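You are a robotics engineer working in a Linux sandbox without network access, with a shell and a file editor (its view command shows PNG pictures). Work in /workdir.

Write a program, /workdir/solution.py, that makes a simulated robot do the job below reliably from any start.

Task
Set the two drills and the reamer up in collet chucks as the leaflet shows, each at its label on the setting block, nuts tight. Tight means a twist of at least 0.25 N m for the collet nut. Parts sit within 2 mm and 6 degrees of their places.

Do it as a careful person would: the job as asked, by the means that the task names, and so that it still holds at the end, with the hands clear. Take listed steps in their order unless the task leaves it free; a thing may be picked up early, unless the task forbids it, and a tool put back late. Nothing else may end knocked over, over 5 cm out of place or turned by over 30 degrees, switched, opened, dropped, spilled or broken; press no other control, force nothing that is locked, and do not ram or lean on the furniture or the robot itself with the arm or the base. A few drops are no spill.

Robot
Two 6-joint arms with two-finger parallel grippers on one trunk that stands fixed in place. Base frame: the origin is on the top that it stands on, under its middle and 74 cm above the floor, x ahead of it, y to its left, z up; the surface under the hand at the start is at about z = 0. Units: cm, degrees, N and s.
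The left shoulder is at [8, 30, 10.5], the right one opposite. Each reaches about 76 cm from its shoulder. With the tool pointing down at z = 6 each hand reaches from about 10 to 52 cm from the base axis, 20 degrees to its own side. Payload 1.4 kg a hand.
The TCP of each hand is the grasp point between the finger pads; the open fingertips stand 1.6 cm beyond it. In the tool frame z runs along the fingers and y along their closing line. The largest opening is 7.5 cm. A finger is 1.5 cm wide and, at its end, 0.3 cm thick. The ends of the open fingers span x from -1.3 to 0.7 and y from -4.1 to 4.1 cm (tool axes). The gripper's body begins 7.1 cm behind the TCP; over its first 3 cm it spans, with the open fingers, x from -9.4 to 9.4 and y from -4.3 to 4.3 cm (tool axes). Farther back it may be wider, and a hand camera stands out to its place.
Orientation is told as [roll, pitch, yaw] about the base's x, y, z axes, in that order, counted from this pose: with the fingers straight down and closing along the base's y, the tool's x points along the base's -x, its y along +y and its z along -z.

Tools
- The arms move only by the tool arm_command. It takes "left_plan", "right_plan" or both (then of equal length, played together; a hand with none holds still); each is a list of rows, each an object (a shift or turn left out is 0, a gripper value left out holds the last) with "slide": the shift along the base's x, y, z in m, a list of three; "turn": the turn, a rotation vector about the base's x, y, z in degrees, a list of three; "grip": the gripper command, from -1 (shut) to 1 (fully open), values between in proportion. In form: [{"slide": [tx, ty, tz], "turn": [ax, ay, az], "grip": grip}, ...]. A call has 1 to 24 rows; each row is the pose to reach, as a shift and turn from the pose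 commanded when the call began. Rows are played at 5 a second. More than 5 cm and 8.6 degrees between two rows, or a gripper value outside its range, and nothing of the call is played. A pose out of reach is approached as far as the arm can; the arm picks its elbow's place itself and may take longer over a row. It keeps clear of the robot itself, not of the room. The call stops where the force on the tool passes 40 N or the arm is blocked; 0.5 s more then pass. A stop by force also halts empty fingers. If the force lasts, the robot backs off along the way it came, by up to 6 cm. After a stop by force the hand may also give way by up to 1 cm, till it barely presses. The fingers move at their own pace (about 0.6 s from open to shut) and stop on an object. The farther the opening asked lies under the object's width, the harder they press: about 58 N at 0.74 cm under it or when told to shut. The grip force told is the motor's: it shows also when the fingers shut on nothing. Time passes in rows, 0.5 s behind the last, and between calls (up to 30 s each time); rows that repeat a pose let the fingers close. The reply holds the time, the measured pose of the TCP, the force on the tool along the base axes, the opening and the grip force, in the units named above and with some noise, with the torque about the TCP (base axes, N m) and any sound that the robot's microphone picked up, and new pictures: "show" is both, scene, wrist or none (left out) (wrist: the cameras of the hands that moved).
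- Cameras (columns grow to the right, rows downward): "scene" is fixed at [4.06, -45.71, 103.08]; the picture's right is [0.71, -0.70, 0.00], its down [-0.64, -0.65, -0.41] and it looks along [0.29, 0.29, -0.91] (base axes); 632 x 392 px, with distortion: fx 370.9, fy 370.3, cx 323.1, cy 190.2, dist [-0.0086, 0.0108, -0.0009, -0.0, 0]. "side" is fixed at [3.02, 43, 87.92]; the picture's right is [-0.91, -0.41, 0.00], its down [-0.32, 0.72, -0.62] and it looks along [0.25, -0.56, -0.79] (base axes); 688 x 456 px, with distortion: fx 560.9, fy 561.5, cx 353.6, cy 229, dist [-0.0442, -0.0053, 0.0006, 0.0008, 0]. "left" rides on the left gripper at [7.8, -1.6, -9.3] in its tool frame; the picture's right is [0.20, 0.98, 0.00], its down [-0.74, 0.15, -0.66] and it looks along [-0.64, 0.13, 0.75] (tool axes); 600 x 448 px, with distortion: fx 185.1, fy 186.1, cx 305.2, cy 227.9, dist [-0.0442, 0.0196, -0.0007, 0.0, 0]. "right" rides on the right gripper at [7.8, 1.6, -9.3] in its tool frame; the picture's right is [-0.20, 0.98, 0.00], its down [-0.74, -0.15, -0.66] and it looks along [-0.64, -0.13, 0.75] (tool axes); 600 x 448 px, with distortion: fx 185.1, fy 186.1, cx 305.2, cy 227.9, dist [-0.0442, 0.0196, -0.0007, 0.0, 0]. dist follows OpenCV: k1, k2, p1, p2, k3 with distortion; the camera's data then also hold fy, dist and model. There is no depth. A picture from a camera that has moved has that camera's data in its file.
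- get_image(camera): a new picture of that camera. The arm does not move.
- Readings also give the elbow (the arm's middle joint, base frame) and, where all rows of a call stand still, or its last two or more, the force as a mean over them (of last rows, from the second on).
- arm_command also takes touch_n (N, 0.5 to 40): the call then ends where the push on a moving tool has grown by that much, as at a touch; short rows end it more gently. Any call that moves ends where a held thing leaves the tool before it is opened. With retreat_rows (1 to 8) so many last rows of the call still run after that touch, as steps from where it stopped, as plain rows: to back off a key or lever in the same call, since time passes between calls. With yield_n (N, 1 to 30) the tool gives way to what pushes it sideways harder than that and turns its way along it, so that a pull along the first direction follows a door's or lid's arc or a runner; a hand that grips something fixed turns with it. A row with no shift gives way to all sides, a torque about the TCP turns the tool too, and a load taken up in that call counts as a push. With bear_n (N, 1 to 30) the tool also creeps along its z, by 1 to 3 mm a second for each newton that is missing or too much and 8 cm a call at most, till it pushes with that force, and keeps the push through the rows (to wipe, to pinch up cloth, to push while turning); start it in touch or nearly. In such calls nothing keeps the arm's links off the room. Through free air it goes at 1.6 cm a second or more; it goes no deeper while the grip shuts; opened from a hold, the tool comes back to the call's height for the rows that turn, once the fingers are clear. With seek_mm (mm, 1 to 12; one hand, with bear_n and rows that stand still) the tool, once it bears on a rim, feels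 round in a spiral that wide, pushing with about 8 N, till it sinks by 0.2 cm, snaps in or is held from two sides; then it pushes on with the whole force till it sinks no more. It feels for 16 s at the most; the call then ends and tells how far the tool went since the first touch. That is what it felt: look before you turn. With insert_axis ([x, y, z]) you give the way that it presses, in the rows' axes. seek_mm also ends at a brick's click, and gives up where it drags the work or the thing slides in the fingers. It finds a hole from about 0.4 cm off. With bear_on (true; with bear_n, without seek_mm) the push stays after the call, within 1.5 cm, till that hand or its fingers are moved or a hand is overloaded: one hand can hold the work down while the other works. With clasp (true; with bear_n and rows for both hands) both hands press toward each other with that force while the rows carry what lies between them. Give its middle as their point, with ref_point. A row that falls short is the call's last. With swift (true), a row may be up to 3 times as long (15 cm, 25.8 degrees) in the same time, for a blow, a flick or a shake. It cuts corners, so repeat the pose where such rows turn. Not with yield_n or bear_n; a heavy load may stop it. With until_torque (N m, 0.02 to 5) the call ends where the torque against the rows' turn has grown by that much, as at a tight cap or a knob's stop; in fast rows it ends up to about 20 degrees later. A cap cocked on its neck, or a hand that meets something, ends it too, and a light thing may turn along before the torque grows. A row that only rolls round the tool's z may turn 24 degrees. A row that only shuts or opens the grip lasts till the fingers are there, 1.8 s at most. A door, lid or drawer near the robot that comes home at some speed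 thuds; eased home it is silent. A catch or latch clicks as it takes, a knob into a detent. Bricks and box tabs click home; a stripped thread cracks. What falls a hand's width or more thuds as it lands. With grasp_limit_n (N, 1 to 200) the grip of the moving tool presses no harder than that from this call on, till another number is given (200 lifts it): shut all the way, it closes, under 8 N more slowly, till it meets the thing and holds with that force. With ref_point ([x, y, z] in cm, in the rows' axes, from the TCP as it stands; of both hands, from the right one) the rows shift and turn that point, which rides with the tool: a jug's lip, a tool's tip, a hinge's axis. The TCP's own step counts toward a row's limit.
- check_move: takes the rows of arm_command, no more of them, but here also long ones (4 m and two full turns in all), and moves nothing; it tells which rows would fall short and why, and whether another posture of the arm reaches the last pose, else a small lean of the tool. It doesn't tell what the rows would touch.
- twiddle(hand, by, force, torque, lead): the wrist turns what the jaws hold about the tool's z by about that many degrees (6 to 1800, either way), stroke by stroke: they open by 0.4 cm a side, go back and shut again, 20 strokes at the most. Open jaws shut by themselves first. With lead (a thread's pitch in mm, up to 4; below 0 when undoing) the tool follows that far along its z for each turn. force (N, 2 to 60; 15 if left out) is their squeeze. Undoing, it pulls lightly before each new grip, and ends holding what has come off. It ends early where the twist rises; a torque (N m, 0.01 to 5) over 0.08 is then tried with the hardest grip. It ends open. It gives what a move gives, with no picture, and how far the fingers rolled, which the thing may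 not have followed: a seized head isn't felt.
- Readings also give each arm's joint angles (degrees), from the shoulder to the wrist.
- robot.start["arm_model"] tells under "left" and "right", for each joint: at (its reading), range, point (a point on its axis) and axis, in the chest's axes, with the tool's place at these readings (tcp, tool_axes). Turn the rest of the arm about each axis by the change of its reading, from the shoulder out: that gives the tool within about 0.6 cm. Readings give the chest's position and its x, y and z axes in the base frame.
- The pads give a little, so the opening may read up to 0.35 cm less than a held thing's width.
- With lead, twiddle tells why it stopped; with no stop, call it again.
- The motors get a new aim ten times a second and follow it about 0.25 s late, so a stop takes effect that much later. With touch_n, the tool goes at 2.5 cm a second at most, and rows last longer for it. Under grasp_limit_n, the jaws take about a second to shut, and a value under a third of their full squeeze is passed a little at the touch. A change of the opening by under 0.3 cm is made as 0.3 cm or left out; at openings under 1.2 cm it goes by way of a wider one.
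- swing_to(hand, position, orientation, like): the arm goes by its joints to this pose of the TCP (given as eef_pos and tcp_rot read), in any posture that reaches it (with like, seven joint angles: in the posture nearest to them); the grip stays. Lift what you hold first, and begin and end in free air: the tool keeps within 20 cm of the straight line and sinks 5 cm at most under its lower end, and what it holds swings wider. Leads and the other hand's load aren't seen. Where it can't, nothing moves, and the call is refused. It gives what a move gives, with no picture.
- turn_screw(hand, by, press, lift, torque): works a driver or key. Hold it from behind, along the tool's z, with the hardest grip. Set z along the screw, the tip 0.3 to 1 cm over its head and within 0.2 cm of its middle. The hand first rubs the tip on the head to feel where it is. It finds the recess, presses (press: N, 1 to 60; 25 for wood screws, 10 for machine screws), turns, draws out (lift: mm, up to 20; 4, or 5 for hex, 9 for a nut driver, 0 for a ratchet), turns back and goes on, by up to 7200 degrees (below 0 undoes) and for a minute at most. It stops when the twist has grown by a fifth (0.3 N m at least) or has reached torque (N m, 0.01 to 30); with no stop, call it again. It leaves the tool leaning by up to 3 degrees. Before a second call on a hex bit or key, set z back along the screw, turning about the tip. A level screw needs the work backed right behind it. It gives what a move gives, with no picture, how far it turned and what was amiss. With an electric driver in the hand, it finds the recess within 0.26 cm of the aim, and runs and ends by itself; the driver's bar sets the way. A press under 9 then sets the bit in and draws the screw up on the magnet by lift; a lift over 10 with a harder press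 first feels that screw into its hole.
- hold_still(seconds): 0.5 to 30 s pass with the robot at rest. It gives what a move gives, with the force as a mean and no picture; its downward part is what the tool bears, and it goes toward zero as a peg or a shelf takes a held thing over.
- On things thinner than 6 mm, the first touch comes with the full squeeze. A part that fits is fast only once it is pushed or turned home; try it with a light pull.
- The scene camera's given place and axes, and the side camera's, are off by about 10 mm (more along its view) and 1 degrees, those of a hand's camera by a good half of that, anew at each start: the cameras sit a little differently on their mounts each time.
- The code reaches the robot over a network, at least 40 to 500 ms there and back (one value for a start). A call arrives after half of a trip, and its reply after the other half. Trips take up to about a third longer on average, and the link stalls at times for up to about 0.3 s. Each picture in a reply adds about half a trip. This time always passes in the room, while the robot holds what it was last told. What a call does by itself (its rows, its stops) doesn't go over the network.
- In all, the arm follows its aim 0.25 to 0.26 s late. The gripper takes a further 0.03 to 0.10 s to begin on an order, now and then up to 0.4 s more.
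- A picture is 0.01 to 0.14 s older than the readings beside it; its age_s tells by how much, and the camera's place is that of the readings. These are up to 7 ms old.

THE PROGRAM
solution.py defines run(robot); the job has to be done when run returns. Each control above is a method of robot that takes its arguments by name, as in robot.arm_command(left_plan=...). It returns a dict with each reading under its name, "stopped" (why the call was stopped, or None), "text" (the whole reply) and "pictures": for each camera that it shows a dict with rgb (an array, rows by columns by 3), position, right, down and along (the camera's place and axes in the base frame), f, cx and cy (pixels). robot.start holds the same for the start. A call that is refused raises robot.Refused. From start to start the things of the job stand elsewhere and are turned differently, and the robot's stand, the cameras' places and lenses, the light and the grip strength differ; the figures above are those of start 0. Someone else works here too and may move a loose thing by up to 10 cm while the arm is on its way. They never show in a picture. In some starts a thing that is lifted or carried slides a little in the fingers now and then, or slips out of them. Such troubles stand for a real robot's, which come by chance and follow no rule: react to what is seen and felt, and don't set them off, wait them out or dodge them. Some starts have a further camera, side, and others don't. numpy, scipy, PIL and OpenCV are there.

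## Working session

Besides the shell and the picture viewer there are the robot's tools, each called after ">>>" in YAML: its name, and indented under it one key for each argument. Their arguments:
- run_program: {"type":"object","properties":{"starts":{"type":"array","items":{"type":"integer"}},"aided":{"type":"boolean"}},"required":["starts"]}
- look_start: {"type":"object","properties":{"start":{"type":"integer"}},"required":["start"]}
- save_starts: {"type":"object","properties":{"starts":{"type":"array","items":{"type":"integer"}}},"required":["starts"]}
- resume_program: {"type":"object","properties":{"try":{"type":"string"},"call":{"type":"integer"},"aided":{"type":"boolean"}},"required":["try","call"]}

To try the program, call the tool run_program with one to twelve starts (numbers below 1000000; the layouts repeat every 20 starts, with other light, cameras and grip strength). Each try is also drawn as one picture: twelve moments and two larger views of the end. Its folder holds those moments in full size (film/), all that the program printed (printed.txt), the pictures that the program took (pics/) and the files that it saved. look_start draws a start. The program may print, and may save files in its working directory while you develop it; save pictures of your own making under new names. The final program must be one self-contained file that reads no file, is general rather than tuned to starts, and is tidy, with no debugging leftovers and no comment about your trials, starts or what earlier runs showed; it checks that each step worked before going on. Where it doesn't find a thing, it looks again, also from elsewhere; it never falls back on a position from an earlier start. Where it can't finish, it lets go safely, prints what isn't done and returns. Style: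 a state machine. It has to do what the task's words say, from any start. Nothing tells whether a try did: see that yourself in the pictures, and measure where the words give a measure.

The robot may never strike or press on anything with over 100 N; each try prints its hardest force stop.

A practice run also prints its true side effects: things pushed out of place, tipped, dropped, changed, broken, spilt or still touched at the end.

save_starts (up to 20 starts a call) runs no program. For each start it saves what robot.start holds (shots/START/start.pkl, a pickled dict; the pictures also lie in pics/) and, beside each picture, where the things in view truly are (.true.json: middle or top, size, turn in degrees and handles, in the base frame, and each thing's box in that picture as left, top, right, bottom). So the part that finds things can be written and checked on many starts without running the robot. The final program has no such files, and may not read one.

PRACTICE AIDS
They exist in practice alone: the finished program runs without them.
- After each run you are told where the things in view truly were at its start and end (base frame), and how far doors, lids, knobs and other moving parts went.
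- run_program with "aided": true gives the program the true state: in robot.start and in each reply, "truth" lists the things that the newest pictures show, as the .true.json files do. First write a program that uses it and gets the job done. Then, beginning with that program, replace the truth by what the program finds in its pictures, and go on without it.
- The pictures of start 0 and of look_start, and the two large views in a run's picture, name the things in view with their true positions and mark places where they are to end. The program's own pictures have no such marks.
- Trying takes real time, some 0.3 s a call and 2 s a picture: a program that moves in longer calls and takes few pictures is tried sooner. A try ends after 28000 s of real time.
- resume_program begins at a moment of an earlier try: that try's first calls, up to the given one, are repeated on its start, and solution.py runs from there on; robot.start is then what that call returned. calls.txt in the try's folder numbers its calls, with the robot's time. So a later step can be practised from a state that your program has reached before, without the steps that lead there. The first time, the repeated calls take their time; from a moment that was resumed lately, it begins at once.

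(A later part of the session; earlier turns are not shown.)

```bash
cd /workdir; cat src/50_cell.py src/60_paths.py
```

```text
# ---------------------------------------------------------------- the robot in its cell

class Setback(Exception):
    """A step did not go as it should."""


def camera_pose(picture):
    axes = np.array([picture['right'], picture['down'], picture['along']], float).T
    left, _, right = np.linalg.svd(axes)
    return Pose(picture['position'], left @ right)


def link_balls(tool, places):
    """Centres of balls that cover an arm's links, from the shoulder to the gripper's body."""
    stops = [*places[1:5], tool @ vec(-4.4, 0, -11)]
    return np.vstack([np.linspace(a, b, n, endpoint=False) for a, b, n in zip(stops, stops[1:], (7, 7, 2, 2))])


def near_rays(eye, points, centres, radius):
    """Which lines of sight pass within a radius of any of the centres."""
    sights, centres = points - eye, np.atleast_2d(centres) - eye
    lengths = (sights ** 2).sum(1)[:, None]
    dots = sights @ centres.T
    share = np.clip(dots / lengths, 0, 1)
    return ((centres ** 2).sum(1) - 2 * share * dots + share ** 2 * lengths < radius ** 2).any(1)


class Arm:
    """One arm: its readings, where its hand truly is, and its commands in true poses."""
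    LINK_RADIUS = 4.6

    def __init__(self, cell, name):
        self.cell, self.name, self.side = cell, name, SIDES[name]
        self.linkage = Linkage(cell.kalman, self.side)
        self.hand = Thing(cell.kalman, 'hand', HandShape(self.side), Pose(), np.zeros(6), self.linkage)
        self.read(cell.robot.start)
        mount = self.reading.inverse @ camera_pose(cell.robot.start['pictures'][name])
        self.camera = Camera(cell.kalman, name, mount, spread_of((0.45, 0.45, 0.6), 0.45), self.linkage)
        self.aim, self.held = self.reading, None

    @property
    def pose(self):
        return self.linkage.pose

    @property
    def other(self):
        return self.cell.left if self is self.cell.right else self.cell.right

    @property
    def width(self):
        return self.hand.shape.width

    @property
    def balls(self):
        return link_balls(self.pose, self.linkage.places)

    def hides(self, eye, points, own=False):
        """Which points the arm hides from another camera, or its hand from its own."""
        hidden = np.zeros(len(points), bool) if own else near_rays(eye, points, [*self.balls, self.camera.pose.p], 5.6)
        near = near_rays(eye, points, self.pose @ vec(-4, 0, -8), 15)
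        if near.any():
            hidden[near] |= self.hand.shape.hides(self.pose.local(eye), self.pose.local(points[near]), 0.12 if own else 1)
        return hidden

    def read(self, reply):
        roll, pitch, yaw = reply[self.name + '_tcp_rot']
        self.reading = Pose(reply[self.name + '_eef_pos'], about(Z, yaw) @ about(Y, pitch) @ about(X, roll) @ DOWN)
        self.hand.shape.width = reply[self.name + '_width']
        self.force = np.array(reply.get(self.name + '_mean force', reply[self.name + '_contact_force']), float)
        self.torque = np.array(reply[self.name + '_wrist_torque'], float)
        q = joints_for(self.side, self.reading)
        self.linkage.move_to(np.delete(reply[self.name + '_joint angles'], 2) if q is None else q)

    def play(self, postures, opening=None, gain=1.0, show='none', **options):
        """Run through joint postures, one a row, making up for this share of the arm's present lag."""
        aims = [chain(self.side, q)[0] for q in postures]
        while aims:
            base, rows = self.aim.toward(self.reading, gain), []
            count = int(max(np.divide(base.gap(aims[0]), (4.5, 8)))) + 1
            aims = [base.toward(aims[0], (i + 1) / count) for i in range(count)] + aims[1:]
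            while aims and len(rows) < 24:
                self.aim = aims.pop(0)
                rows.append({'slide': ((self.aim.p - base.p) / 100).tolist(),
                             'turn': (rotation_vector(self.aim.R @ base.R.T) / DEG).tolist()})
                if opening is not None:
                    rows[-1]['grip'] = float(np.clip(opening / 3.75 - 1, -1, 1))
            reply = self.cell.take(self.cell.robot.arm_command(
                **{self.name + '_plan': rows}, show='none' if aims else show, **options))
            if reply['stopped']:
                self.aim, aims = self.reading, []
        if self.held and not self.held.hold.fits(self.width):
            raise Setback(f'the {self.held.name} has slipped out of the fingers')
        return reply

    def postures(self, poses):
        postures = [self.linkage.joints_for(pose) for pose in poses]
        if min(map(slack, postures)) < min(slack(self.linkage.q), 0) - 1:
            raise Setback(f'the {self.name} arm cannot reach along its way')
        return postures

    def glide(self, goal, step=2.5, rests=2, **options):
        """Go straight to a pose."""
        distance, degrees = self.pose.gap(goal)
        count = int(max(distance / step, degrees / 6)) + 1
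        poses = [self.pose.toward(goal, (i + 1) / count) for i in range(count)]
        return self.play(self.postures(poses + [goal] * rests), **options)

    def grip(self, opening, **options):
        return self.play([self.linkage.q] * 3, opening, **options)


class Cell:
    """The robot, the things around it, and all that is known about where they are."""

    def __init__(self, robot):
        self.robot, self.kalman, self.things = robot, Filter(), []
        self.arms = [Arm(self, name) for name in SIDES]
        self.left, self.right = self.arms
        self.cameras = {arm.name: arm.camera for arm in self.arms}
        for name, picture in robot.start['pictures'].items():
            if name not in self.cameras:
                self.cameras[name] = Camera(self.kalman, name, camera_pose(picture), spread_of((0.9, 0.9, 1.3), 0.7))
        self.add('stand', ROBOT_STAND, Pose(), np.zeros(6))
        self.views = {}
        self.take(robot.start)

    def take(self, reply):
        for arm in self.arms:
            if arm.name + '_eef_pos' in reply:
                arm.read(reply)
        self.views = {name: View(self.cameras[name], picture, self.posture)
                      for name, picture in (reply.get('pictures') or {}).items()}
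        return reply

    def picture(self, name):
        if name not in self.views:
            self.take(self.robot.get_image(camera=name))
        return self.views[name]

    @property
    def posture(self):
        return [(arm.linkage.q, arm.linkage.errors[18:].copy(), arm.width) for arm in self.arms]

    def recall(self, views):
        """Go through earlier pictures, each with the arms as they stood for it."""
        now = self.posture
        for view in [*views, None]:
            for arm, (q, play, width) in zip(self.arms, view.posture if view else now):
                arm.linkage.move_to(q, play)
                arm.hand.shape.width = width
            if view:
                yield view

    def add(self, name, shape, pose, deviations):
        self.things.append(Thing(self.kalman, name, shape, pose, deviations))
        return self.things[-1]

    def hidden(self, camera, points, but=()):
        """Which points of the base frame the camera cannot see for hands, arms and things."""
        eye = camera.pose.p
        behind_arms = [arm.hides(eye, points, camera is arm.camera) for arm in self.arms if arm.hand not in but]
        return np.any([*behind_arms, self.behind_things(eye, points, but)], 0)

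    def behind_things(self, eye, points, but=()):
        hidden = np.zeros(len(points), bool)
        for thing in self.things:
            if thing not in but:
                pose = thing.pose
                near = near_rays(eye, points, pose @ thing.shape.centre, thing.shape.reach)
                for solid in thing.shape.solids if near.any() else ():
                    hidden[near] |= solid.hides(pose.local(eye), pose.local(points[near]), -0.03)
        return hidden

    def align(self, view, thing):
        """Lay a thing's outline over a picture. Gives the fit and the means to accept it."""
        camera = view.camera
        jacobian = np.linalg.solve(thing.pose.twists(), thing.jacobian() - camera.jacobian())
        spread = self.kalman.spread(jacobian)

        # To its own hand's camera the foot of a held tool looks like the rim of the hole under it.
        footless = thing.shape in TOOLS and any(arm.held is thing and arm.camera is camera for arm in self.arms)

        def hidden(pose, points):
            covered = self.hidden(camera, camera.pose @ pose @ points, [thing]) | footless * (points[:, 2] < 0.6)
            for solid in thing.shape.solids:
                covered |= solid.hides(pose.local(np.zeros(3)), points, -0.07)
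            return covered

        fit = Aligner(view, thing.shape, camera.pose.inverse @ thing.pose, spread, hidden).run()
        return fit, lambda: self.kalman.absorb(jacobian, spread, fit)

    def measure(self, view, thing, least=0.5):
        """Improve the belief by a thing's look in a picture; None if it is not seen there."""
        fit, accept = self.align(view, thing)
        if fit is None or fit.support < least or fit.length < 25:
            return None
        accept()
        return fit

    def track(self, view, thing, leeway, least, steps=(Pose(),)):
        """Measure a thing that may have made one of the steps and moved by about the leeway."""
        def allow(step):
            self.kalman.loosen(thing.slot, leeway)
            thing.change(step)

        def rating(step):
            with self.kalman.supposing():
                allow(step)
                return merit(self.align(view, thing)[0])

        ratings = [rating(step) for step in steps]
        if max(ratings) > max(merit(self.align(view, thing)[0]) + 0.08, least):
            allow(steps[np.argmax(ratings)])
        return self.measure(view, thing, least)


# ---------------------------------------------------------------- moving without touching

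def facing_out(side, heading, radius, height, tilt=0.0, roll=0.0):
    """A tool pose at a bearing and distance from an arm's foot, leaning outward by so much."""
    R = about(Z, heading)
    return Pose(foot(side) + R @ vec(radius, 0, height), R @ about(Y, -tilt) @ about(Z, roll) @ DOWN)


def backed(tool, distance):
    return tool.shifted(-tool.axis * distance)


class Room:
    """What one arm has to keep clear of, as a cloud of points."""

    def __init__(self, arm, but=(), alone=False):
        self.arm, self.load, other = arm, arm.held, arm.other
        clouds = [thing.pose @ thing.shape.cloud for thing in arm.cell.things
                  if thing not in but and thing is not arm.held]
        balls = np.vstack([other.balls, other.pose @ other.hand.shape.BALLS])[:0 if alone else None]
        self.points = np.vstack([balls, *clouds])
        self.radii = np.where(np.arange(len(self.points)) < len(balls), Arm.LINK_RADIUS + 2, 0)
        self.tree = cKDTree(self.points)

    def hand_gap(self, tool, width):
        """Least distance from the gripper to anything; the fingertips may come closer to the bench."""
        shape = self.arm.hand.shape
        near = self.tree.query_ball_point(tool @ vec(-1, 0, -8), 17)
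        gaps = shape.gaps(tool.local(self.points[near]), width) - self.radii[near]
        tips, rest = (tool.p[2] + (corners @ tool.R[2]).min() for corners in shape.extremes(width))
        return min(gaps.min(initial=5), 3 * tips, rest)

    def load_gap(self, shape, pose):
        near = self.tree.query_ball_point(pose @ shape.centre, shape.reach + 4)
        points = pose.local(self.points[near])
        gaps = np.min([solid.distance(points) for solid in shape.solids], 0) - self.radii[near]
        return min(gaps.min(initial=5), (shape.corners @ pose.R[2]).min() + pose.p[2])

    def link_gap(self, tool, places):
        balls = link_balls(tool, places)[5:]
        distance, nearest = self.tree.query(balls)
        return min((distance - self.radii[nearest]).min(), balls[:, 2].min()) - Arm.LINK_RADIUS + 1

    def own_gaps(self, q, width):
        """How far the gripper is from its own arm's foot, and from its upper arm."""
        tool, places, _ = chain(self.arm.side, q)
        corners = tool @ np.vstack(self.arm.hand.shape.extremes(width))
        return off_line(corners, places[0], places[0] + 8 * Z) - 6.2, off_line(corners, *places[1:3]) - 3.3

    def gap(self, q, width):
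        tool, places, _ = self.arm.linkage.solve(q)
        load = self.load_gap(self.load.shape, tool @ self.load.placement) if self.load else 5
        return min(self.hand_gap(tool, width), self.link_gap(tool, places), *self.own_gaps(q, width), load)

    def sweep(self, a, b):
        """Postures from one to another, a row apart."""
        poses = [chain(self.arm.side, a + (b - a) * share)[0] for share in np.linspace(0, 1, 7)]
        gaps = np.array([p.gap(q) for p, q in zip(poses, poses[1:])]).max(0) * 6
        count = int(max(gaps[0] / 3.6, gaps[1] / 7.0, np.abs(b - a).max() / 9)) + 1
        return [a + (b - a) * (i + 1) / count for i in range(count)]

    def route(self, goal, width, growth, floor):
        """Postures that lead to a goal, with room and height that grow so fast away from both ends; or None."""
        start, rng = self.arm.linkage.q, np.random.default_rng(1)
        ends = [(chain(self.arm.side, q)[0], self.gap(q, width)) for q in (start, goal)]
        known, limit = {}, min(slack(start), 0) - 1

        def roomy(q):
            tool = chain(self.arm.side, q)[0]
            grown = [growth * max(tool.gap(end) @ vec(1, 0.15) - 3, 0) - 0.25 for end, _ in ends]
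            need = min(2.2, *(gap + more for (_, gap), more in zip(ends, grown)))
            height = min(floor, *(end.p[2] + 2 * more for (end, _), more in zip(ends, grown)))
            return slack(q) > limit and tool.p[2] >= height and self.gap(q, width) >= need

        def free(a, b):
            key = (*a, *b)
            if key not in known:
                rows = np.array([a, *self.sweep(a, b)])
                known[key] = all(map(roomy, rows[1:])) and all(map(roomy, (rows[1:] + rows[:-1]) / 2))
            return known[key]

        def raised(q):
            tool = chain(self.arm.side, q)[0]
            backed = [joints_for(self.arm.side, tool.shifted(way * 4)) for way in (Z, -tool.axis)]
            return [q] + [np.clip(q + vec(0, -lift, 0, 0, 0, 0), JOINT_MIN + 3, None) for lift in (7, 15, 28)] + \
                [each for each in backed if slack(each) > 0] + [vec(q[0], -25, 100, 70, 90, q[5])]

        ways = [[start, a, b, goal] for a in raised(start) for b in raised(goal)]
        ways.sort(key=lambda way: sum(np.linalg.norm((a - b) * (1, 1.5, 1, 0.5, 0.4, 0.3)) for a, b in zip(way, way[1:])))
        for _ in range(60):
            a, b = (raised(q)[rng.integers(4)] + rng.normal(0, 1, 6) * (10, 8, 10, 10, 15, 25) for q in (start, goal))
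            ways.append([start, a, vec(a[0], -25, 100, 70, 90, a[5]), vec(b[0], -25, 100, 70, 90, b[5]), b, goal])
        for way in ways:
            legs = [(a, b) for a, b in zip(way, way[1:]) if np.abs(a - b).max() > 1e-6]
            if all(slack(q) > limit for q in way) and all(free(a, b) for a, b in legs):
                return [q for a, b in legs for q in self.sweep(a, b)] or [goal]
        return None


def travel(arm, goal, opening=None, **options):
    """Take the hand through free air to a pose."""
    q = arm.linkage.joints_for(goal)
    demands = ((0.2, 0), (0.05, 0)) if arm.held else ((0.2, 13.5), (0.2, 0), (0.05, 0))
    routes = (Room(arm).route(q, max(arm.width, opening or 0), *demand) for demand in demands if slack(q) > -1)
    rows = next(filter(None, routes), None)
    if rows is None:
        raise Setback(f'no free way for the {arm.name} arm')
    before = [arm.linkage.q, *rows][-2]
    reply = arm.play([*rows[:-1], before + (q - before) * 0.7, q, q], opening, **options)
    if reply['stopped']:
        raise Setback(f'the {arm.name} arm was stopped on its way: {reply["stopped"]}')


def retreat(arm, way, least, most, **options):
    """Move the hand straight, as far as the arm can: by the least distance, and on until it could open wide."""
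    room, goal = Room(arm, alone=True), arm.pose
    for distance in np.arange(0.5, most + 0.1, 0.5):
        further = arm.pose.shifted(way * distance)
        if slack(arm.linkage.joints_for(further)) < 1 or distance > least and room.hand_gap(goal, 7.5) > 1.2:
            break
        goal = further
    arm.glide(goal, 1.5, **options)


def withdraw(arm, least, **options):
    retreat(arm, -arm.pose.axis, least, 8, **options)


def park(arm):
    goal = facing_out(arm.side, arm.side * 70, 19, 19, 8)
    if arm.pose.gap(goal)[0] > 3:
        travel(arm, goal, 7.5)
```

```bash
cd /workdir; cat dev/rec.py dev/job.py dev/replay.py dev/rp.py dev/strip.py dev/brief.sh dev/sum.sh
```

```text
import pickle, traceback, os, glob, time
LOG=[]; BASE=[0]
_out=open('notes.txt','w')
np.set_printoptions(precision=2, suppress=True, linewidth=250)
def callno(): return len(LOG)-1+BASE[0]
def note(*a):
    print('[%d]'%callno(),*[round(float(x),2) if isinstance(x,(float,np.floating)) else x for x in a],file=_out,flush=True)
def _strip(o):
    o=dict(o)
    if o.get('pictures'): o['pictures']={c:{k:v for k,v in p.items() if k!='rgb'} for c,p in o['pictures'].items()}
    return o
class Rec:
    def __init__(self, robot):
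        self._r = robot; LOG.append(('start', {}, _strip(robot.start))); self.start = robot.start; self.Refused = robot.Refused
    def __getattr__(self, name):
        f = getattr(self._r, name)
        def call(**kw):
            try: out = f(**kw)
            except self.Refused as e:
                LOG.append((name,kw,{'refused':str(e)})); note('REFUSED',e); raise
            LOG.append((name, kw, _strip(out)))
            if out.get('stopped'): note('   stopped:',out['stopped'][:90])
            if 'heard' in out.get('text',''): note('   ',[l for l in out['text'].split('\n') if 'heard' in l])
            return out
        return call
def _consts():
    c={}
    for n,v in list(globals().items()):
        if n.isupper() and isinstance(v,(Shape,Kind)): c[n]=v
        if n.isupper() and isinstance(v,list) and v and isinstance(v[0],(Shape,Kind)): c.update({n+str(i):x for i,x in enumerate(v)})
    for n,v in list(c.items()):
        for i,h in enumerate(getattr(v,'holds',())): c[n+'.hold%d'%i]=h
    c.update({n:v for n,v in globals().items() if isinstance(v,type) and v.__module__==Pose.__module__})
    c.update({'State.'+s.name:s for s in State})
    return c
def checkpoint(obj):
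    ids={id(v):n for n,v in _consts().items()}
    class P(pickle.Pickler):
        def persistent_id(s,o):
            if isinstance(o,Rec): return 'robot'
            if isinstance(o,View): return 'view'
            return ids.get(id(o))
    os.makedirs('ck',exist_ok=True)
    with open('ck/%d.pkl'%callno(),'wb') as f: P(f).dump(obj)
def restore(r,run,call):
    c=_consts(); c['robot']=r; c['view']=None; BASE[0]=call
    class U(pickle.Unpickler):
        def persistent_load(s,n): return c[n]
    return U(open(glob.glob('/workdir/runs/%s/ck/%d.pkl'%(run,call))[0],'rb')).load()
def save_log():
    pickle.dump([('skip',{},{})]*BASE[0]+LOG, open('log.pkl', 'wb'))
def last(): return [o for n,k,o in LOG[-4:] if 'time' in o and 'right_width' in o][-1]
def st(arm,tag=''):
    o=last(); note(tag,'p',arm.pose.p,'w',arm.width,'F',arm.force,'T',arm.torque)
def truth(name,near):
    T=next((o['truth'] for n,k,o in LOG[::-1] if o.get('truth')),[])
    ts=[t for t in T if t['name']==name]
    if ts:
        t=min(ts,key=lambda t:norm(near-t['centre'])); return 'true-est %s yaw %s tilt %s'%(np.array(t['centre'])-near,t['yaw'],t['tilt'])
    return ''
def desc(part):
    return '%s %s yaw %.1f tilt %.1f %s'%(part.name,part.centre,bearing(part.pose.R[:,0]),angle(part.pose.axis,Z),truth('collet '+part.name if part.name in('chuck','nut') else part.name,part.centre))
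def run(robot):
    r = Rec(robot)
    try: main(r)
    except Exception: traceback.print_exc(); traceback.print_exc(file=_out)
    finally: save_log(); _out.close()
RESUME=None; LIMIT=None
def _wrap(cls,name,after):
    f=getattr(cls,name)
    def g(self,*a,**k):
        out=f(self,*a,**k); after(self,out,*a,**k); return out
    setattr(cls,name,g)
def _fit(f): return 'sup %.2f len %d off %.1f'%(f.support,f.length,norm(f.offset)) if f else 'NOFIT'
_wrap(Cell,'track',lambda s,o,view,thing,*a,**k: note('  track',view.camera.name[0],desc(thing),_fit(o)))
def _load(s,o,*a,**k): note('  load',np.round(s.move.seat.misfit(s.move.part),2),o if o is not None else '','F',s.move.arm.force,'w',s.move.arm.width)
for _n in ('line_up','depth'): _wrap(Job,_n,_load)
_wrap(Job,'seek',lambda s,o,mm: note('!seek',mm,o))
_wrap(Job,'back_out',lambda s,o: note('!back',desc(s.move.part)))
_wrap(Job,'watch',lambda s,o: note('  watch',s.watcher and s.watcher.camera.pose.p-s.move.seat.place))
_wrap(Job,'tighten',lambda s,o: note('  turned',[(round(p.turned),p.tight) for p in s.chart.parts[9:]]))
_wrap(Scout,'compare',lambda s,o,v: note('  hints',s.hints))
_wrap(Scout,'accept',lambda s,o,part,*a: note('  accept',desc(part),part.flutes))
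_wrap(Chart,'resemblance',lambda s,o,view,part: note('  resemblance',part.name,o))
_wrap(Scout,'examine',lambda s,o,place,views: note('  examine',place,len(views),o[0],*((o[1].name,o[2]@o[1].shape.centre,'tilt %.0f'%angle(o[2].axis,Z)) if o[1] else ())))
_wrap(Job,'peer_at',lambda s,o,point,d,views: note('  peer',point,'from',views and views[-1].eye))
_wrap(Planner,'destination',lambda s,o,m,g: o and o.seat is not m.seat and note('!other seat',o.seat.station,bool(o.seat.carrier)))
def _moved(s,o,*a,**k):
    if k.get('touch_n') or k.get('until_torque') and o['stopped'] or k.get('bear_n'): st(s,'  play')
_wrap(Arm,'play',_moved)
_wrap(Arm,'grip',lambda s,o,*a,**k: st(s,'  grip'))
_print=print
def print(*a,**k):
    if 'file' not in k: note('!!',*a)
    _print(*a,**k)
def main(r):
    if r.start['time']>1:
        job=restore(r,*RESUME); job.robot=job.cell.robot=r; job.cell.take(r.start)
    else: job=Job(r)
    while job.state:
        checkpoint(job); s=job.state; t=time.process_time()
        note('==',s.name,'t=%.0f'%last()['time'],'cpu=%.0f'%t)
        job.step()
        if s.name in('SURVEY','SEARCH') and job.state is not State.SEARCH:
            for th in job.cell.things[1:]: note('   ',desc(th))
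        if s is State.CHOOSE and job.state is State.APPROACH:
            m=job.move; note('   plan',m.arm.name,desc(m.part),'->',m.seat.station,'pitch %.0f'%np.degrees(np.arctan2(-m.grasp.R[2,0],-m.grasp.R[2,2])),'tilt %.0f'%angle(m.taking().axis,-Z))
        save_log()
        if LIMIT and LIMIT(job): break
    import resource; note('END t=%.0f cpu=%.0f rss=%d'%(last()['time'],time.process_time(),resource.getrusage(0).ru_maxrss/1000))
DROP=0; SEED=0; _J=[None]; _rng=[None]; _dropped=[]
_play=Arm.play
def _dropping(s,postures,opening=None,*a,**k):
    job=_J[0]
    if DROP and s.held and job.state is State.CARRY and len(postures)>4 and _dropped.count(s.held)<1 and _rng[0].random()<DROP:
        n=int(_rng[0].integers(1,len(postures))); held,s.held=s.held,None; _dropped.append(held)
        _play(s,postures[:n]); note('!drop',held.name,held.centre,n,len(postures))
        _play(s,postures[n:]+postures[-1:]*2,s.width+1.5,1.0); s.held=held
        return _play(s,postures[-1:]*3,0,*a,**k)
    return _play(s,postures,opening,*a,**k)
Arm.play=_dropping
_step=Job.step
def _stepping(s):
    if _J[0] is None: _rng[0]=np.random.default_rng(SEED+int(abs(last()['right_contact_force'][0]*1000+last()['left_eef_pos'][0]*100)))
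    _J[0]=s; _step(s)
Job.step=_stepping
# offline replay of a logged run from a checkpoint
exec(open('/workdir/dev/lib.py').read())
os.makedirs('/tmp/rp',exist_ok=True); os.chdir('/tmp/rp')
exec(open('/workdir/dev/rec.py').read())
_out=sys.stdout
class Stop(Exception): pass
class Replay:
    class Refused(Exception): pass
    def __init__(s,run,call): s.L=load(run); s.i=call; s.start=s.L[call][2]; s.until=10**9
    def __getattr__(s,name):
        def call(**kw):
            s.i+=1
            if s.i>s.until or s.i>=len(s.L): raise Stop()
            n,k,o=s.L[s.i]
            if n!=name: raise Stop('diverged at %d: %s vs %s'%(s.i,name,n))
            return o
        return call
def at(run,call):
    LOG.clear(); rp=Replay(run,call); r=Rec(rp)
    job=restore(r,run,call); job.robot=job.cell.robot=r; job.cell.take(r.start); return job,rp
def cks(run): return sorted(int(os.path.basename(f)[:-4]) for f in glob.glob('/workdir/runs/%s/ck/*.pkl'%run))
def seen(run,call):
    """job at the last checkpoint before the call, with the arms and picture of that call (no measurements)"""
    job,rp=at(run,max(c for c in cks(run) if c<call))
    for i in range(rp.i+1,call+1):
        if 'time' in rp.L[i][2] or rp.L[i][2].get('pictures'): job.cell.take(dict(rp.L[i][2],pictures=rp.L[i][2].get('pictures') if i==call else None)); LOG.append(rp.L[i])
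    return job
def out(ims,cols): sheet(ims,cols,'/workdir/v/o.png')
# rp.py RUN call steps : replay some steps with notes
exec(open('/workdir/dev/replay.py').read())
exec(open('/workdir/dev/job.py').read())
def again(run,call,steps):
    job,rp=at(run,call); BASE[0]=call
    try:
        for i in range(steps): note('==',job.state.name); job.step()
    except Stop as e: print('stop',e)
    return job
if __name__=='__main__':
    for a in sys.argv[1:]:
        r,c,n=a.split(':'); print(r); again(r,int(c),int(n))
# strip.py RUN:call:steps ... : replay and overlay the final belief on each wrist picture
exec(open('/workdir/dev/replay.py').read())
exec(open('/workdir/dev/job.py').read())
if not os.environ.get('V'): _out=open('/dev/null','w')
IMS=[]; JOB=[None]; K=int(os.environ.get('K',300))
def snap():
    job=JOB[0]
    if not job or not job.move: return
    m=job.move; v=job.cell.views.get(m.arm.name)
    if v is None or getattr(v,'_done',0): return
    v._done=1; im=v.image; v.image=(np.clip(im,0,400)/255)**0.7*210
    things=[m.part]+job.chart.stack(m.seat.station)
    try: IMS.append(label(overlay(job.cell,v,things if not os.environ.get('RAW') else things,k=K,crop=m.part,pad=int(os.environ.get('PAD',25))),'%s %d'%(JOB[1][-3:],callno())))
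    except Exception as e: print(e)
    v.image=im
_g=Rec.__getattr__
def _gg(s,name):
    f=_g(s,name)
    def c(**k):
        snap(); return f(**k)
    return c
Rec.__getattr__=_gg
for a in sys.argv[1:]:
    r,c,n=a.split(':'); JOB[:]=[None]; job,rp=at(r,int(c)); JOB[:]=[job,r]; BASE[0]=int(c)
    try:
        for i in range(int(n)): note('==',job.state.name); job.step()
    except Stop as e: print('stop',e)
    snap()
out(IMS[:int(os.environ.get('N',24))],int(os.environ.get('C',5)))
#!/bin/bash
# brief.sh RUN [from to] : compact notes
awk -v a=${2:-0} -v b=${3:-99999} '{n=substr($1,2,length($1)-2)+0} n>=a&&n<=b' /workdir/runs/$1/notes.txt | grep -v '^\[[0-9]*\]     [a-z]' | sed -e 's/  */ /g' -e 's/true-est/T/' -e 's/\[ /[/g' -e 's/ \]/]/g' -e 's/stopped in row/row/' -e 's/ cpu=[0-9]*$//' | cut -c1-${W:-150}
#!/bin/bash
# sum.sh RUNNO : irregular events
for d in /workdir/runs/$1*; do echo == $(basename $d); grep '!!\|!seek\|!back\|!other\|!drop\|END\|Error'"${X:+\\|$X}" $d/notes.txt | sed -e 's/  */ /g' -e 's/true-est/T/' -e 's/\[ /[/g' -e 's/ \]/]/g' -e 's/has slipped out of the fingers/SLIP/'| cut -c1-${W:-110}; done
```

```bash
cd /workdir; W=130 X='examine\|accept' dev/sum.sh 025 | cut -c1-130 | head -220
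```

```text
== 025_start141
[47] !drop chuck [38.72 -2.01 14.24] 8 15
[49] !! carry: the chuck SLIP
[58] examine [45.08 -7.73 2.3] 2 0.54 chuck [44.48 -7.73 2.1] tilt 90
[58] accept chuck [44.78 -7.55 1.95] yaw 15.9 tilt 90.9 T [-0.78 0.25 0.15] yaw -163.0 tilt 90 0.0
[66] !! carry: the chuck SLIP
[72] examine [51.23 -9.53 2.3] 2 0.12 chuck [50.63 -10.13 2.1] tilt 90
[76] examine [50.63 -10.13 2.1] 4 0.18 chuck [50.63 -9.53 2.1] tilt 90
[76] accept chuck [50.94 -9.6 2.37] yaw 29.1 tilt 90.1 T [-0.44 0.2 0.03] yaw 30.0 tilt 90 0.0
[90] !other seat None False
[144] !back chuck [30.86 -10.28 9.94] yaw 56.8 tilt 2.7 T [-0.26 0.48 -0.24] yaw -124.0 tilt 1
[184] !drop medium collet [27.43 -33.53 10.88] 4 12
[186] !! carry: the medium collet SLIP
[193] examine [11.13 -31.68 1.13] 2 0.22 medium collet [11.73 -31.98 1.12] tilt 82
[193] accept medium collet [11.6 -31.91 1.11] yaw 96.5 tilt 80.5 T [-0.3 0.21 -0.01] yaw -118.0 tilt 81 0.0
[201] !drop small collet [32.7 -21.01 16.18] 13 18
[203] !! carry: the small collet SLIP
[211] examine [32.6 -27.2 10.81] 2 0.19 small collet [36.2 -28.7 1.87] tilt 173
[211] accept small collet [36.87 -29.41 1.87] yaw 94.9 tilt 174.4 T [0.03 -0.09 -0.07] yaw 57.0 tilt 180 0.0
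[219] !drop large collet [33.16 -12.64 16.3] 11 16
[221] !! carry: the large collet SLIP
[229] examine [16.68 -15.14 1.13] 2 0.3 large collet [16.98 -15.14 1.12] tilt 82
[229] accept large collet [16.93 -15.06 1.09] yaw 89.8 tilt 81.4 T [-0.33 -0.14 0.01] yaw 127.0 tilt 81 0.0
[255] !! choose: the small collet cannot be taken as it seems to lie
[260] examine [36.84 -29.42 1.] 2 0.25 small collet [37.14 -29.72 1.75] tilt 180
[260] accept small collet [37.01 -29.6 1.76] yaw 0.0 tilt 179.3 T [-0.11 0.1 0.04] yaw 57.0 tilt 180 0.0
[260] !! choose: the small collet cannot be taken as it seems to lie
[266] examine [37.01 -29.6 1.] 2 0.26 small collet [37.01 -29.6 1.75] tilt 180
[266] accept small collet [37. -29.57 1.76] yaw 0.0 tilt 178.0 T [-0.1 0.07 0.04] yaw 57.0 tilt 180 0.0
[266] !! choose: the small collet cannot be taken as it seems to lie
[274] examine [37. -29.57 1.] 2 0.22 small collet [37. -29.57 1.75] tilt 180
[274] accept small collet [37.03 -29.61 1.76] yaw 0.0 tilt 178.1 T [-0.13 0.11 0.04] yaw 57.0 tilt 180 0.0
[274] !! choose: the small collet cannot be taken as it seems to lie
[282] examine [37.03 -29.61 1.] 2 0.22 small collet [37.03 -29.61 1.75] tilt 180
[282] accept small collet [37.03 -29.66 1.74] yaw -0.0 tilt 177.6 T [-0.13 0.16 0.06] yaw 57.0 tilt 180 0.0
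[282] !! choose: the small collet cannot be taken as it seems to lie
[287] examine [37.03 -29.66 1.] 2 0.34 small collet [37.03 -29.66 1.75] tilt 180
[287] accept small collet [37.01 -29.63 1.76] yaw -0.0 tilt 177.6 T [-0.11 0.13 0.04] yaw 57.0 tilt 180 0.0
[287] !! choose: the small collet cannot be taken as it seems to lie
[289] !! Not done at the red label: no spot drill is set in, no nut is set in
[289] !! Not done at the blue label: no small collet is set in, no twist drill is set in, no nut is set in
[289] !! Not done at the yellow label: no medium collet is set in, no reamer is set in, no nut is set in
[290] END t=944 cpu=245 rss=374
== 025_start144
[17] !drop chuck [39.61 -4.67 10.59] 1 11
[19] !! carry: the chuck SLIP
[25] examine [38.36 -25.39 2.3] 2 0.2 chuck [38.66 -24.79 2.1] tilt 90
[25] accept chuck [38.56 -24.8 2.33] yaw -174.3 tilt 90.8 T [0.04 -0.4 0.07] yaw -175.0 tilt 90 0.0
[45] !other seat 0 True
[46] !drop chuck [39.08 2.11 14.45] 10 18
[48] !! carry: the chuck SLIP
[55] examine [34.7 -26.15 4.5] 2 -0.38 chuck [35.9 -24.95 4.5] tilt 180
[62] examine [45.8 12.4 1.5] 2 0.1 chuck [43.1 8.8 7.13] tilt 83
[68] examine [43.1 8.8 7.13] 4 0.3 chuck [42.5 7. 6.69] tilt 90
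[68] accept chuck [42.62 7.09 6.62] yaw 138.2 tilt 90.1 T [-0.12 -0.29 0.08] yaw 138.0 tilt 90 0.0
[83] !other seat None True
[84] !! carry: the chuck SLIP
[94] examine [22.19 -13.99 2.3] 2 0.11 chuck [22.49 -13.39 2.1] tilt 90
[99] examine [22.49 -13.39 2.1] 4 0.17 chuck [22.19 -13.69 2.1] tilt 90
[99] accept chuck [22.37 -13.45 2.28] yaw 167.0 tilt 90.8 T [-0.17 -0.35 0.12] yaw -14.0 tilt 90 0.0
[176] !other seat None True
[229] !back chuck [30.7 -9.63 10.27] yaw -88.4 tilt 1.1 T [-0.1 -0.27 -0.17] yaw 92.0 tilt 1
[256] !drop medium collet [24.41 -38.11 6.12] 1 12
[258] !! carry: the medium collet SLIP
[264] examine [24.35 -39.39 1.13] 2 0.45 medium collet [24.05 -39.39 1.12] tilt 82
[264] accept medium collet [24.36 -39.43 1.12] yaw 177.2 tilt 79.2 T [0.04 -0.47 -0.02] yaw 150.0 tilt 81 0.0
[295] !drop small collet [33.8 -22.25 14.2] 18 22
[297] !! carry: the small collet SLIP
[303] examine [38.6 -22.4 1.5] 2 0.15 small collet [38.6 -21.5 1.75] tilt 180
[308] examine [38.6 -21.5 1.75] 4 0.2 small collet [38.6 -21.8 1.75] tilt 180
[308] accept small collet [38.61 -21.72 1.75] yaw -0.0 tilt 179.1 T [0.09 -0.28 0.05] yaw -166.0 tilt 180 0.0
[311] !! approach: the small collet is not where it was
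[319] examine [38.6 -22.4 1.5] 2 0.11 small collet [38.6 -21.8 1.75] tilt 180
[321] examine [38.6 -21.8 1.75] 4 0.12 small collet [38.6 -21.8 1.75] tilt 180
[321] accept small collet [38.57 -21.81 1.75] yaw -0.0 tilt 178.6 T [0.13 -0.19 0.05] yaw -166.0 tilt 180 0.0
[323] !! approach: the small collet is not where it was
[331] examine [38.6 -22.4 1.5] 2 0.15 small collet [38.6 -21.8 1.75] tilt 180
[331] accept small collet [38.55 -21.84 1.73] yaw -0.0 tilt 178.2 T [0.15 -0.16 0.07] yaw -166.0 tilt 180 0.0
[333] !! approach: the small collet is not where it was
[341] examine [38.6 -22.4 1.5] 2 0.16 small collet [38.6 -21.8 1.75] tilt 180
[341] accept small collet [38.56 -21.77 1.74] yaw -0.0 tilt 177.8 T [0.14 -0.23 0.06] yaw -166.0 tilt 180 0.0
[342] !! approach: the small collet is not where it was
[352] examine [38.6 -22.4 1.5] 2 0.19 small collet [38.6 -21.5 1.75] tilt 180
[352] accept small collet [38.63 -21.74 1.74] yaw -0.0 tilt 178.2 T [0.07 -0.26 0.06] yaw -166.0 tilt 180 0.0
[356] !! approach: the small collet is not where it was
[364] examine [38.6 -21.8 1.5] 2 0.15 small collet [38.6 -21.8 1.75] tilt 180
[367] examine [38.6 -21.8 1.75] 4 0.14 small collet [38.6 -21.5 1.75] tilt 180
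[367] accept small collet [38.63 -21.73 1.71] yaw -0.0 tilt 178.4 T [0.07 -0.27 0.09] yaw -166.0 tilt 180 0.0
[368] !! approach: the small collet is not where it was
[378] examine [38.6 -21.8 1.5] 2 0.05 small collet [38.6 -21.8 1.75] tilt 180
[382] examine [38.6 -21.8 1.75] 4 0.1 small collet [38.6 -21.8 1.75] tilt 180
[382] accept small collet [38.59 -21.74 1.75] yaw 0.0 tilt 178.8 T [0.11 -0.26 0.05] yaw -166.0 tilt 180 0.0
[383] !! approach: the small collet is not where it was
[391] examine [38.6 -22.4 1.5] 2 0.06 small collet [38.6 -21.8 1.75] tilt 180
[398] examine [38.6 -21.8 1.75] 4 0.11 small collet [38.6 -21.5 1.75] tilt 180
[398] accept small collet [38.61 -21.68 1.73] yaw 0.0 tilt 179.0 T [0.09 -0.32 0.07] yaw -166.0 tilt 180 0.0
[401] !! approach: the small collet is not where it was
[410] examine [39.8 -39.2 1.] 2 -0.41 small collet [36.8 -41.3 11.17] tilt 151
[412] examine [30.2 -40.4 2.54] 2 -0.4 small collet [31.1 -40.1 3.61] tilt 141
[414] examine [38.6 -21.8 1.5] 2 0.05 small collet [38.6 -21.5 1.75] tilt 180
[418] examine [38.6 -21.5 1.75] 4 0.17 small collet [38.6 -21.5 1.75] tilt 180
[418] accept small collet [38.61 -21.72 1.72] yaw -0.0 tilt 178.7 T [0.09 -0.28 0.08] yaw -166.0 tilt 180 0.0
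[422] !! approach: the small collet is not where it was
[430] examine [38.6 -21.8 1.5] 2 0.16 small collet [38.6 -21.8 1.75] tilt 180
[430] accept small collet [38.55 -21.64 1.76] yaw 0.0 tilt 178.3 T [0.15 -0.36 0.04] yaw -166.0 tilt 180 0.0
[432] !! approach: the small collet is not where it was
[440] examine [39.2 -38. 4.4] 2 -0.38 small collet [40.7 -41.6 1.12] tilt 82
[443] examine [30.2 -40.4 2.55] 2 -0.34 small collet [31.7 -40.7 2.71] tilt 87
[445] examine [38.6 -21.8 1.5] 2 0.17 small collet [38.6 -21.5 1.75] tilt 180
[445] accept small collet [38.55 -21.59 1.74] yaw 0.0 tilt 179.1 T [0.15 -0.41 0.06] yaw -166.0 tilt 180 0.0
[446] !! approach: the small collet is not where it was
[456] examine [38.6 -21.8 1.5] 2 0.22 small collet [38.6 -21.5 1.75] tilt 180
[456] accept small collet [38.57 -21.69 1.74] yaw 0.0 tilt 177.6 T [0.13 -0.31 0.06] yaw -166.0 tilt 180 0.0
[502] !drop large collet [30.92 -9.56 15.8] 23 26
[504] !! carry: the large collet SLIP
[512] examine [40.29 -2.85 1.13] 2 -0.38 large collet [43.59 -1.95 1.12] tilt 82
[518] examine [31.14 -9.33 10.81] 2 0.15 large collet [30.98 -9.14 9.21] tilt 0
[523] examine [30.98 -9.14 9.21] 4 0.16 large collet [30.98 -9.14 9.21] tilt 0
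[523] accept large collet [30.98 -9.15 9.21] yaw -90.3 tilt 0.1 T [0.02 -0.35 -0.01] yaw -56.0 tilt 0 0.0
[529] !drop reamer [33.07 -31.03 20.23] 8 14
[531] !! carry: the reamer SLIP
[537] examine [29.15 -39.95 5.15] 2 -0.1 reamer [29.45 -38.45 2.05] tilt 90
[539] examine [29.45 -38.45 2.05] 4 -0.13 reamer [29.75 -37.25 2.06] tilt 90
[541] examine [28.4 -44. 0.5] 2 -0.07 reamer [29.6 -40.4 2.05] tilt 90
[543] examine [29.6 -40.4 2.05] 4 -0.05 reamer [29.6 -38. 2.05] tilt 90
[545] examine [30.2 -35.6 1.] 2 -0.11 reamer [30.8 -39.2 2.09] tilt 89
[551] examine [30.8 -39.2 2.09] 4 -0.06 reamer [29.9 -37.4 2.05] tilt 90
[553] examine [38.6 -50. 4.41] 2 -0.24 reamer [36.78 -46.65 5.56] tilt 0
[555] examine [36.78 -46.65 5.56] 4 -0.3 reamer [36.77 -46.65 5.56] tilt 0
[559] examine [30.82 -26.4 11.99] 2 -0.37 reamer [28.12 -30. 6.11] tilt 90
[566] examine [28.4 -44. 0.5] 2 -0.06 reamer [30.2 -40.4 2.05] tilt 90
[568] examine [30.2 -40.4 2.05] 4 0.01 reamer [29.9 -37.4 2.05] tilt 90
[568] accept reamer [29.46 -37.63 2.35] yaw 166.7 tilt 90.0 T [-0.16 -0.77 -0.25] yaw 168.0 tilt 90 1.96
[572] !! grasp: the reamer is not between the fingers
[581] examine [29.2 -37.99 2.54] 2 -0.02 reamer [29.8 -36.19 2.34] tilt 87
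[583] examine [29.8 -36.19 2.34] 4 -0.03 reamer [30.1 -39.79 2.04] tilt 90
[589] examine [54.8 -3.8 1.5] 2 -0.45 reamer [57.2 -4.1 5.15] tilt 0
[594] examine [52.4 -60.2 1.5] 2 0.09 reamer [50.9 -62.9 0.5] tilt 90
[596] examine [50.9 -62.9 0.5] 4 -0.06 reamer [51.2 -63.5 0.5] tilt 90
[600] examine [29.2 -37.99 2.54] 2 -0.05 reamer [29.8 -37.39 2.06] tilt 90
[607] examine [29.8 -37.39 2.06] 4 -0.11 reamer [29.8 -37.69 2.06] tilt 90
[609] examine [28.4 -51.35 0.5] 2 -0.31 reamer [30.5 -50.75 2.05] tilt 90
[612] examine [52.4 -60.2 1.5] 2 -0.09 reamer [50.3 -63.8 0.5] tilt 90
[614] examine [50.3 -63.8 0.5] 4 -0.01 reamer [51.2 -63.2 0.5] tilt 90
[614] accept reamer [51.19 -63.4 0.5] yaw 167.2 tilt 89.9 T [-21.89 25. 1.6] yaw 168.0 tilt 90 1.75
[619] !! grasp: the hand does not get to the reamer
[630] !! grasp: the hand does not get to the reamer
[637] !! grasp: the hand does not get to the reamer
[644] !! grasp: the hand does not get to the reamer
[652] !! grasp: the hand does not get to the reamer
[659] !! grasp: the hand does not get to the reamer
[666] !! grasp: the hand does not get to the reamer
[674] !! grasp: the hand does not get to the reamer
[683] !! grasp: the reamer is not between the fingers
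[691] examine [59.6 -61.4 1.] 2 -0.19 reamer [57.5 -65. 0.5] tilt 90
[693] examine [57.5 -65. 0.5] 4 -0.01 reamer [56.3 -68.6 0.5] tilt 90
[695] examine [29.75 -35.45 5.15] 2 -0.02 reamer [29.75 -38.15 2.05] tilt 90
[701] examine [29.75 -38.15 2.05] 4 -0.07 reamer [29.75 -37.85 2.05] tilt 90
[706] examine [28.4 -51.2 0.5] 2 -0.25 reamer [30.2 -50.6 2.05] tilt 90
[708] examine [30.2 -50.6 2.05] 4 -0.12 reamer [30.5 -50.6 2.05] tilt 90
[714] examine [54.8 -3.8 1.5] 2 -0.36 reamer [55.7 -6.2 0.5] tilt 90
[718] examine [59.6 -61.4 1.] 2 -0.32 reamer [57.5 -65. 0.5] tilt 90
[721] examine [55.86 -67.96 1.] 2 -0.07 reamer [57.06 -67.66 0.5] tilt 90
[723] examine [57.06 -67.66 0.5] 4 -0.08 reamer [56.76 -67.36 0.5] tilt 90
[726] examine [29.6 -37.4 5.15] 2 -0.11 reamer [29.3 -38.3 2.14] tilt 86
[732] examine [29.3 -38.3 2.14] 4 -0.27 reamer [29.3 -36.2 3.55] tilt 73
[734] examine [55.86 -67.96 1.] 2 -0.09 reamer [57.06 -67.96 0.5] tilt 90
[736] examine [57.06 -67.96 0.5] 4 -0.15 reamer [55.26 -71.56 0.5] tilt 90
[742] examine [28.4 -51.5 0.5] 2 -0.34 reamer [32. -52.4 5.73] tilt 42
[747] examine [28.4 -47.15 0.5] 2 -0.35 reamer [31.4 -48.65 2.05] tilt 90
[750] examine [12.2 49. 1.5] 2 -0.05 reamer [8.9 52. 0.5] tilt 90
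[753] examine [8.9 52. 0.5] 4 0.04 reamer [5.6 52. 0.5] tilt 90
[753] accept reamer [4.99 51.25 0.52] yaw 89.5 tilt 90.3 T [24.31 -89.65 1.58] yaw 168.0 tilt 90 5.94
[760] !! grasp: the reamer is not between the fingers
[772] examine [54.8 -3.8 1.5] 2 -0.36 reamer [56.6 -5.6 0.5] tilt 90
[776] examine [28.88 -37.7 0.5] 2 -0.07 reamer [29.48 -38.3 2.05] tilt 90
[782] examine [29.48 -38.3 2.05] 4 -0.1 reamer [29.48 -38.3 2.05] tilt 90
[787] examine [28.25 -43.55 0.5] 2 -0.26 reamer [30.35 -42.65 2.05] tilt 90
[792] examine [30.35 -42.65 2.05] 4 -0.18 reamer [30.05 -40.25 2.05] tilt 90
[799] examine [28.25 -49.7 0.5] 2 -0.34 reamer [30.35 -50.9 2.05] tilt 90
[804] examine [58.4 -64.4 1.5] 2 -0.05 reamer [56.3 -68. 0.5] tilt 90
[806] examine [56.3 -68. 0.5] 4 -0.08 reamer [56.6 -67.1 0.5] tilt 90
[812] examine [58.4 -64.4 1.5] 2 -0.11 reamer [56.9 -67.4 0.5] tilt 90
[814] examine [56.9 -67.4 0.5] 4 -0.07 reamer [56.9 -67.7 0.5] tilt 90
[814] accept reamer [56.69 -68.14 0.5] yaw -13.9 tilt 89.5 T [-27.39 29.74 1.6] yaw 168.0 tilt 90 0.16
[867] !! choose: the reamer cannot be taken as it seems to lie
[872] examine [38. -57.2 1.] 2 -0.37 reamer [36.7 -52.79 5.56] tilt 0
[874] examine [33.8 -15.2 6.6] 2 -0.25 reamer [35. -14.3 0.5] tilt 90
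[882] examine [35. -14.3 0.5] 4 -0.48 reamer [31.7 -17.9 16.14] tilt 62
[887] examine [54.8 -3.8 1.5] 2 -0.43 reamer [56.6 -4.1 5.15] tilt 0
[893] examine [30.2 -34.1 5.15] 2 -0.05 reamer [29.6 -37.4 2.07] tilt 90
[895] examine [29.6 -37.4 2.07] 4 -0.05 reamer [29.6 -37.4 2.07] tilt 90
[898] examine [56.69 -68.14 1.] 2 -0.0 reamer [56.39 -68.74 0.5] tilt 90
[900] examine [56.39 -68.74 0.5] 4 -0.02 reamer [55.49 -72.34 0.5] tilt 90
[900] accept reamer [55.81 -72.44 0.5] yaw -13.9 tilt 89.7 T [-26.51 34.04 1.6] yaw 168.0 tilt 90 0.5
[900] !! choose: the reamer cannot be taken as it seems to lie
[906] examine [29.75 -35.45 5.15] 2 -0.13 reamer [29.75 -37.25 2.07] tilt 90
[908] examine [29.75 -37.25 2.07] 4 -0.07 reamer [29.75 -37.25 2.07] tilt 90
[913] examine [54.8 -3.8 1.5] 2 -0.37 reamer [58.4 -5.6 0.5] tilt 90
[918] examine [57.8 -65. 1.5] 2 -0.05 reamer [56.9 -67.7 0.5] tilt 90
[920] examine [56.9 -67.7 0.5] 4 -0.09 reamer [56. -68.9 0.5] tilt 90
[924] examine [28.4 -42.2 0.5] 2 -0.08 reamer [29.9 -40.4 2.06] tilt 90
[929] examine [29.9 -40.4 2.06] 4 -0.13 reamer [29.6 -37.7 2.07] tilt 90
[934] examine [55.81 -72.44 1.] 2 0.0 reamer [55.81 -72.44 0.5] tilt 90
[936] examine [55.81 -72.44 0.5] 4 0.02 reamer [56.71 -68.84 0.5] tilt 90
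[936] accept reamer [56.86 -68.42 0.51] yaw 165.1 tilt 90.1 T [-27.56 30.02 1.59] yaw 168.0 tilt 90 2.02
[936] !! choose: the reamer cannot be taken as it seems to lie
[942] examine [29.75 -35.45 5.15] 2 -0.01 reamer [29.45 -37.25 2.06] tilt 90
[948] examine [29.45 -37.25 2.06] 4 -0.04 reamer [29.45 -38.15 2.06] tilt 90
[950] examine [28.4 -52.4 0.5] 2 -0.35 reamer [29.9 -50.9 2.05] tilt 90
[955] examine [54.8 -3.8 1.5] 2 -0.46 reamer [56. -4.1 0.5] tilt 90
[961] examine [57.8 -65. 1.5] 2 -0.06 reamer [56.3 -67.7 0.5] tilt 90
[963] examine [56.3 -67.7 0.5] 4 -0.15 reamer [56.3 -68. 0.5] tilt 90
[966] examine [56.86 -68.42 1.] 2 -0.11 reamer [55.66 -70.22 0.5] tilt 90
[968] examine [55.66 -70.22 0.5] 4 -0.07 reamer [55.06 -72.92 0.5] tilt 90
[971] examine [56.86 -68.42 1.] 2 -0.13 reamer [55.36 -72.02 0.5] tilt 90
[973] examine [55.36 -72.02 0.5] 4 -0.18 reamer [55.06 -72.62 0.5] tilt 90
[978] examine [12.2 31. 1.5] 2 -0.6 reamer [10.7 28.3 8.3] tilt 90
[984] examine [58.4 -3.8 1.5] 2 -0.46 reamer [56. -4.1 0.5] tilt 90
[990] examine [63.94 29.26 0.5] 2 -0.46 reamer [61.54 32.56 0.5] tilt 90
```

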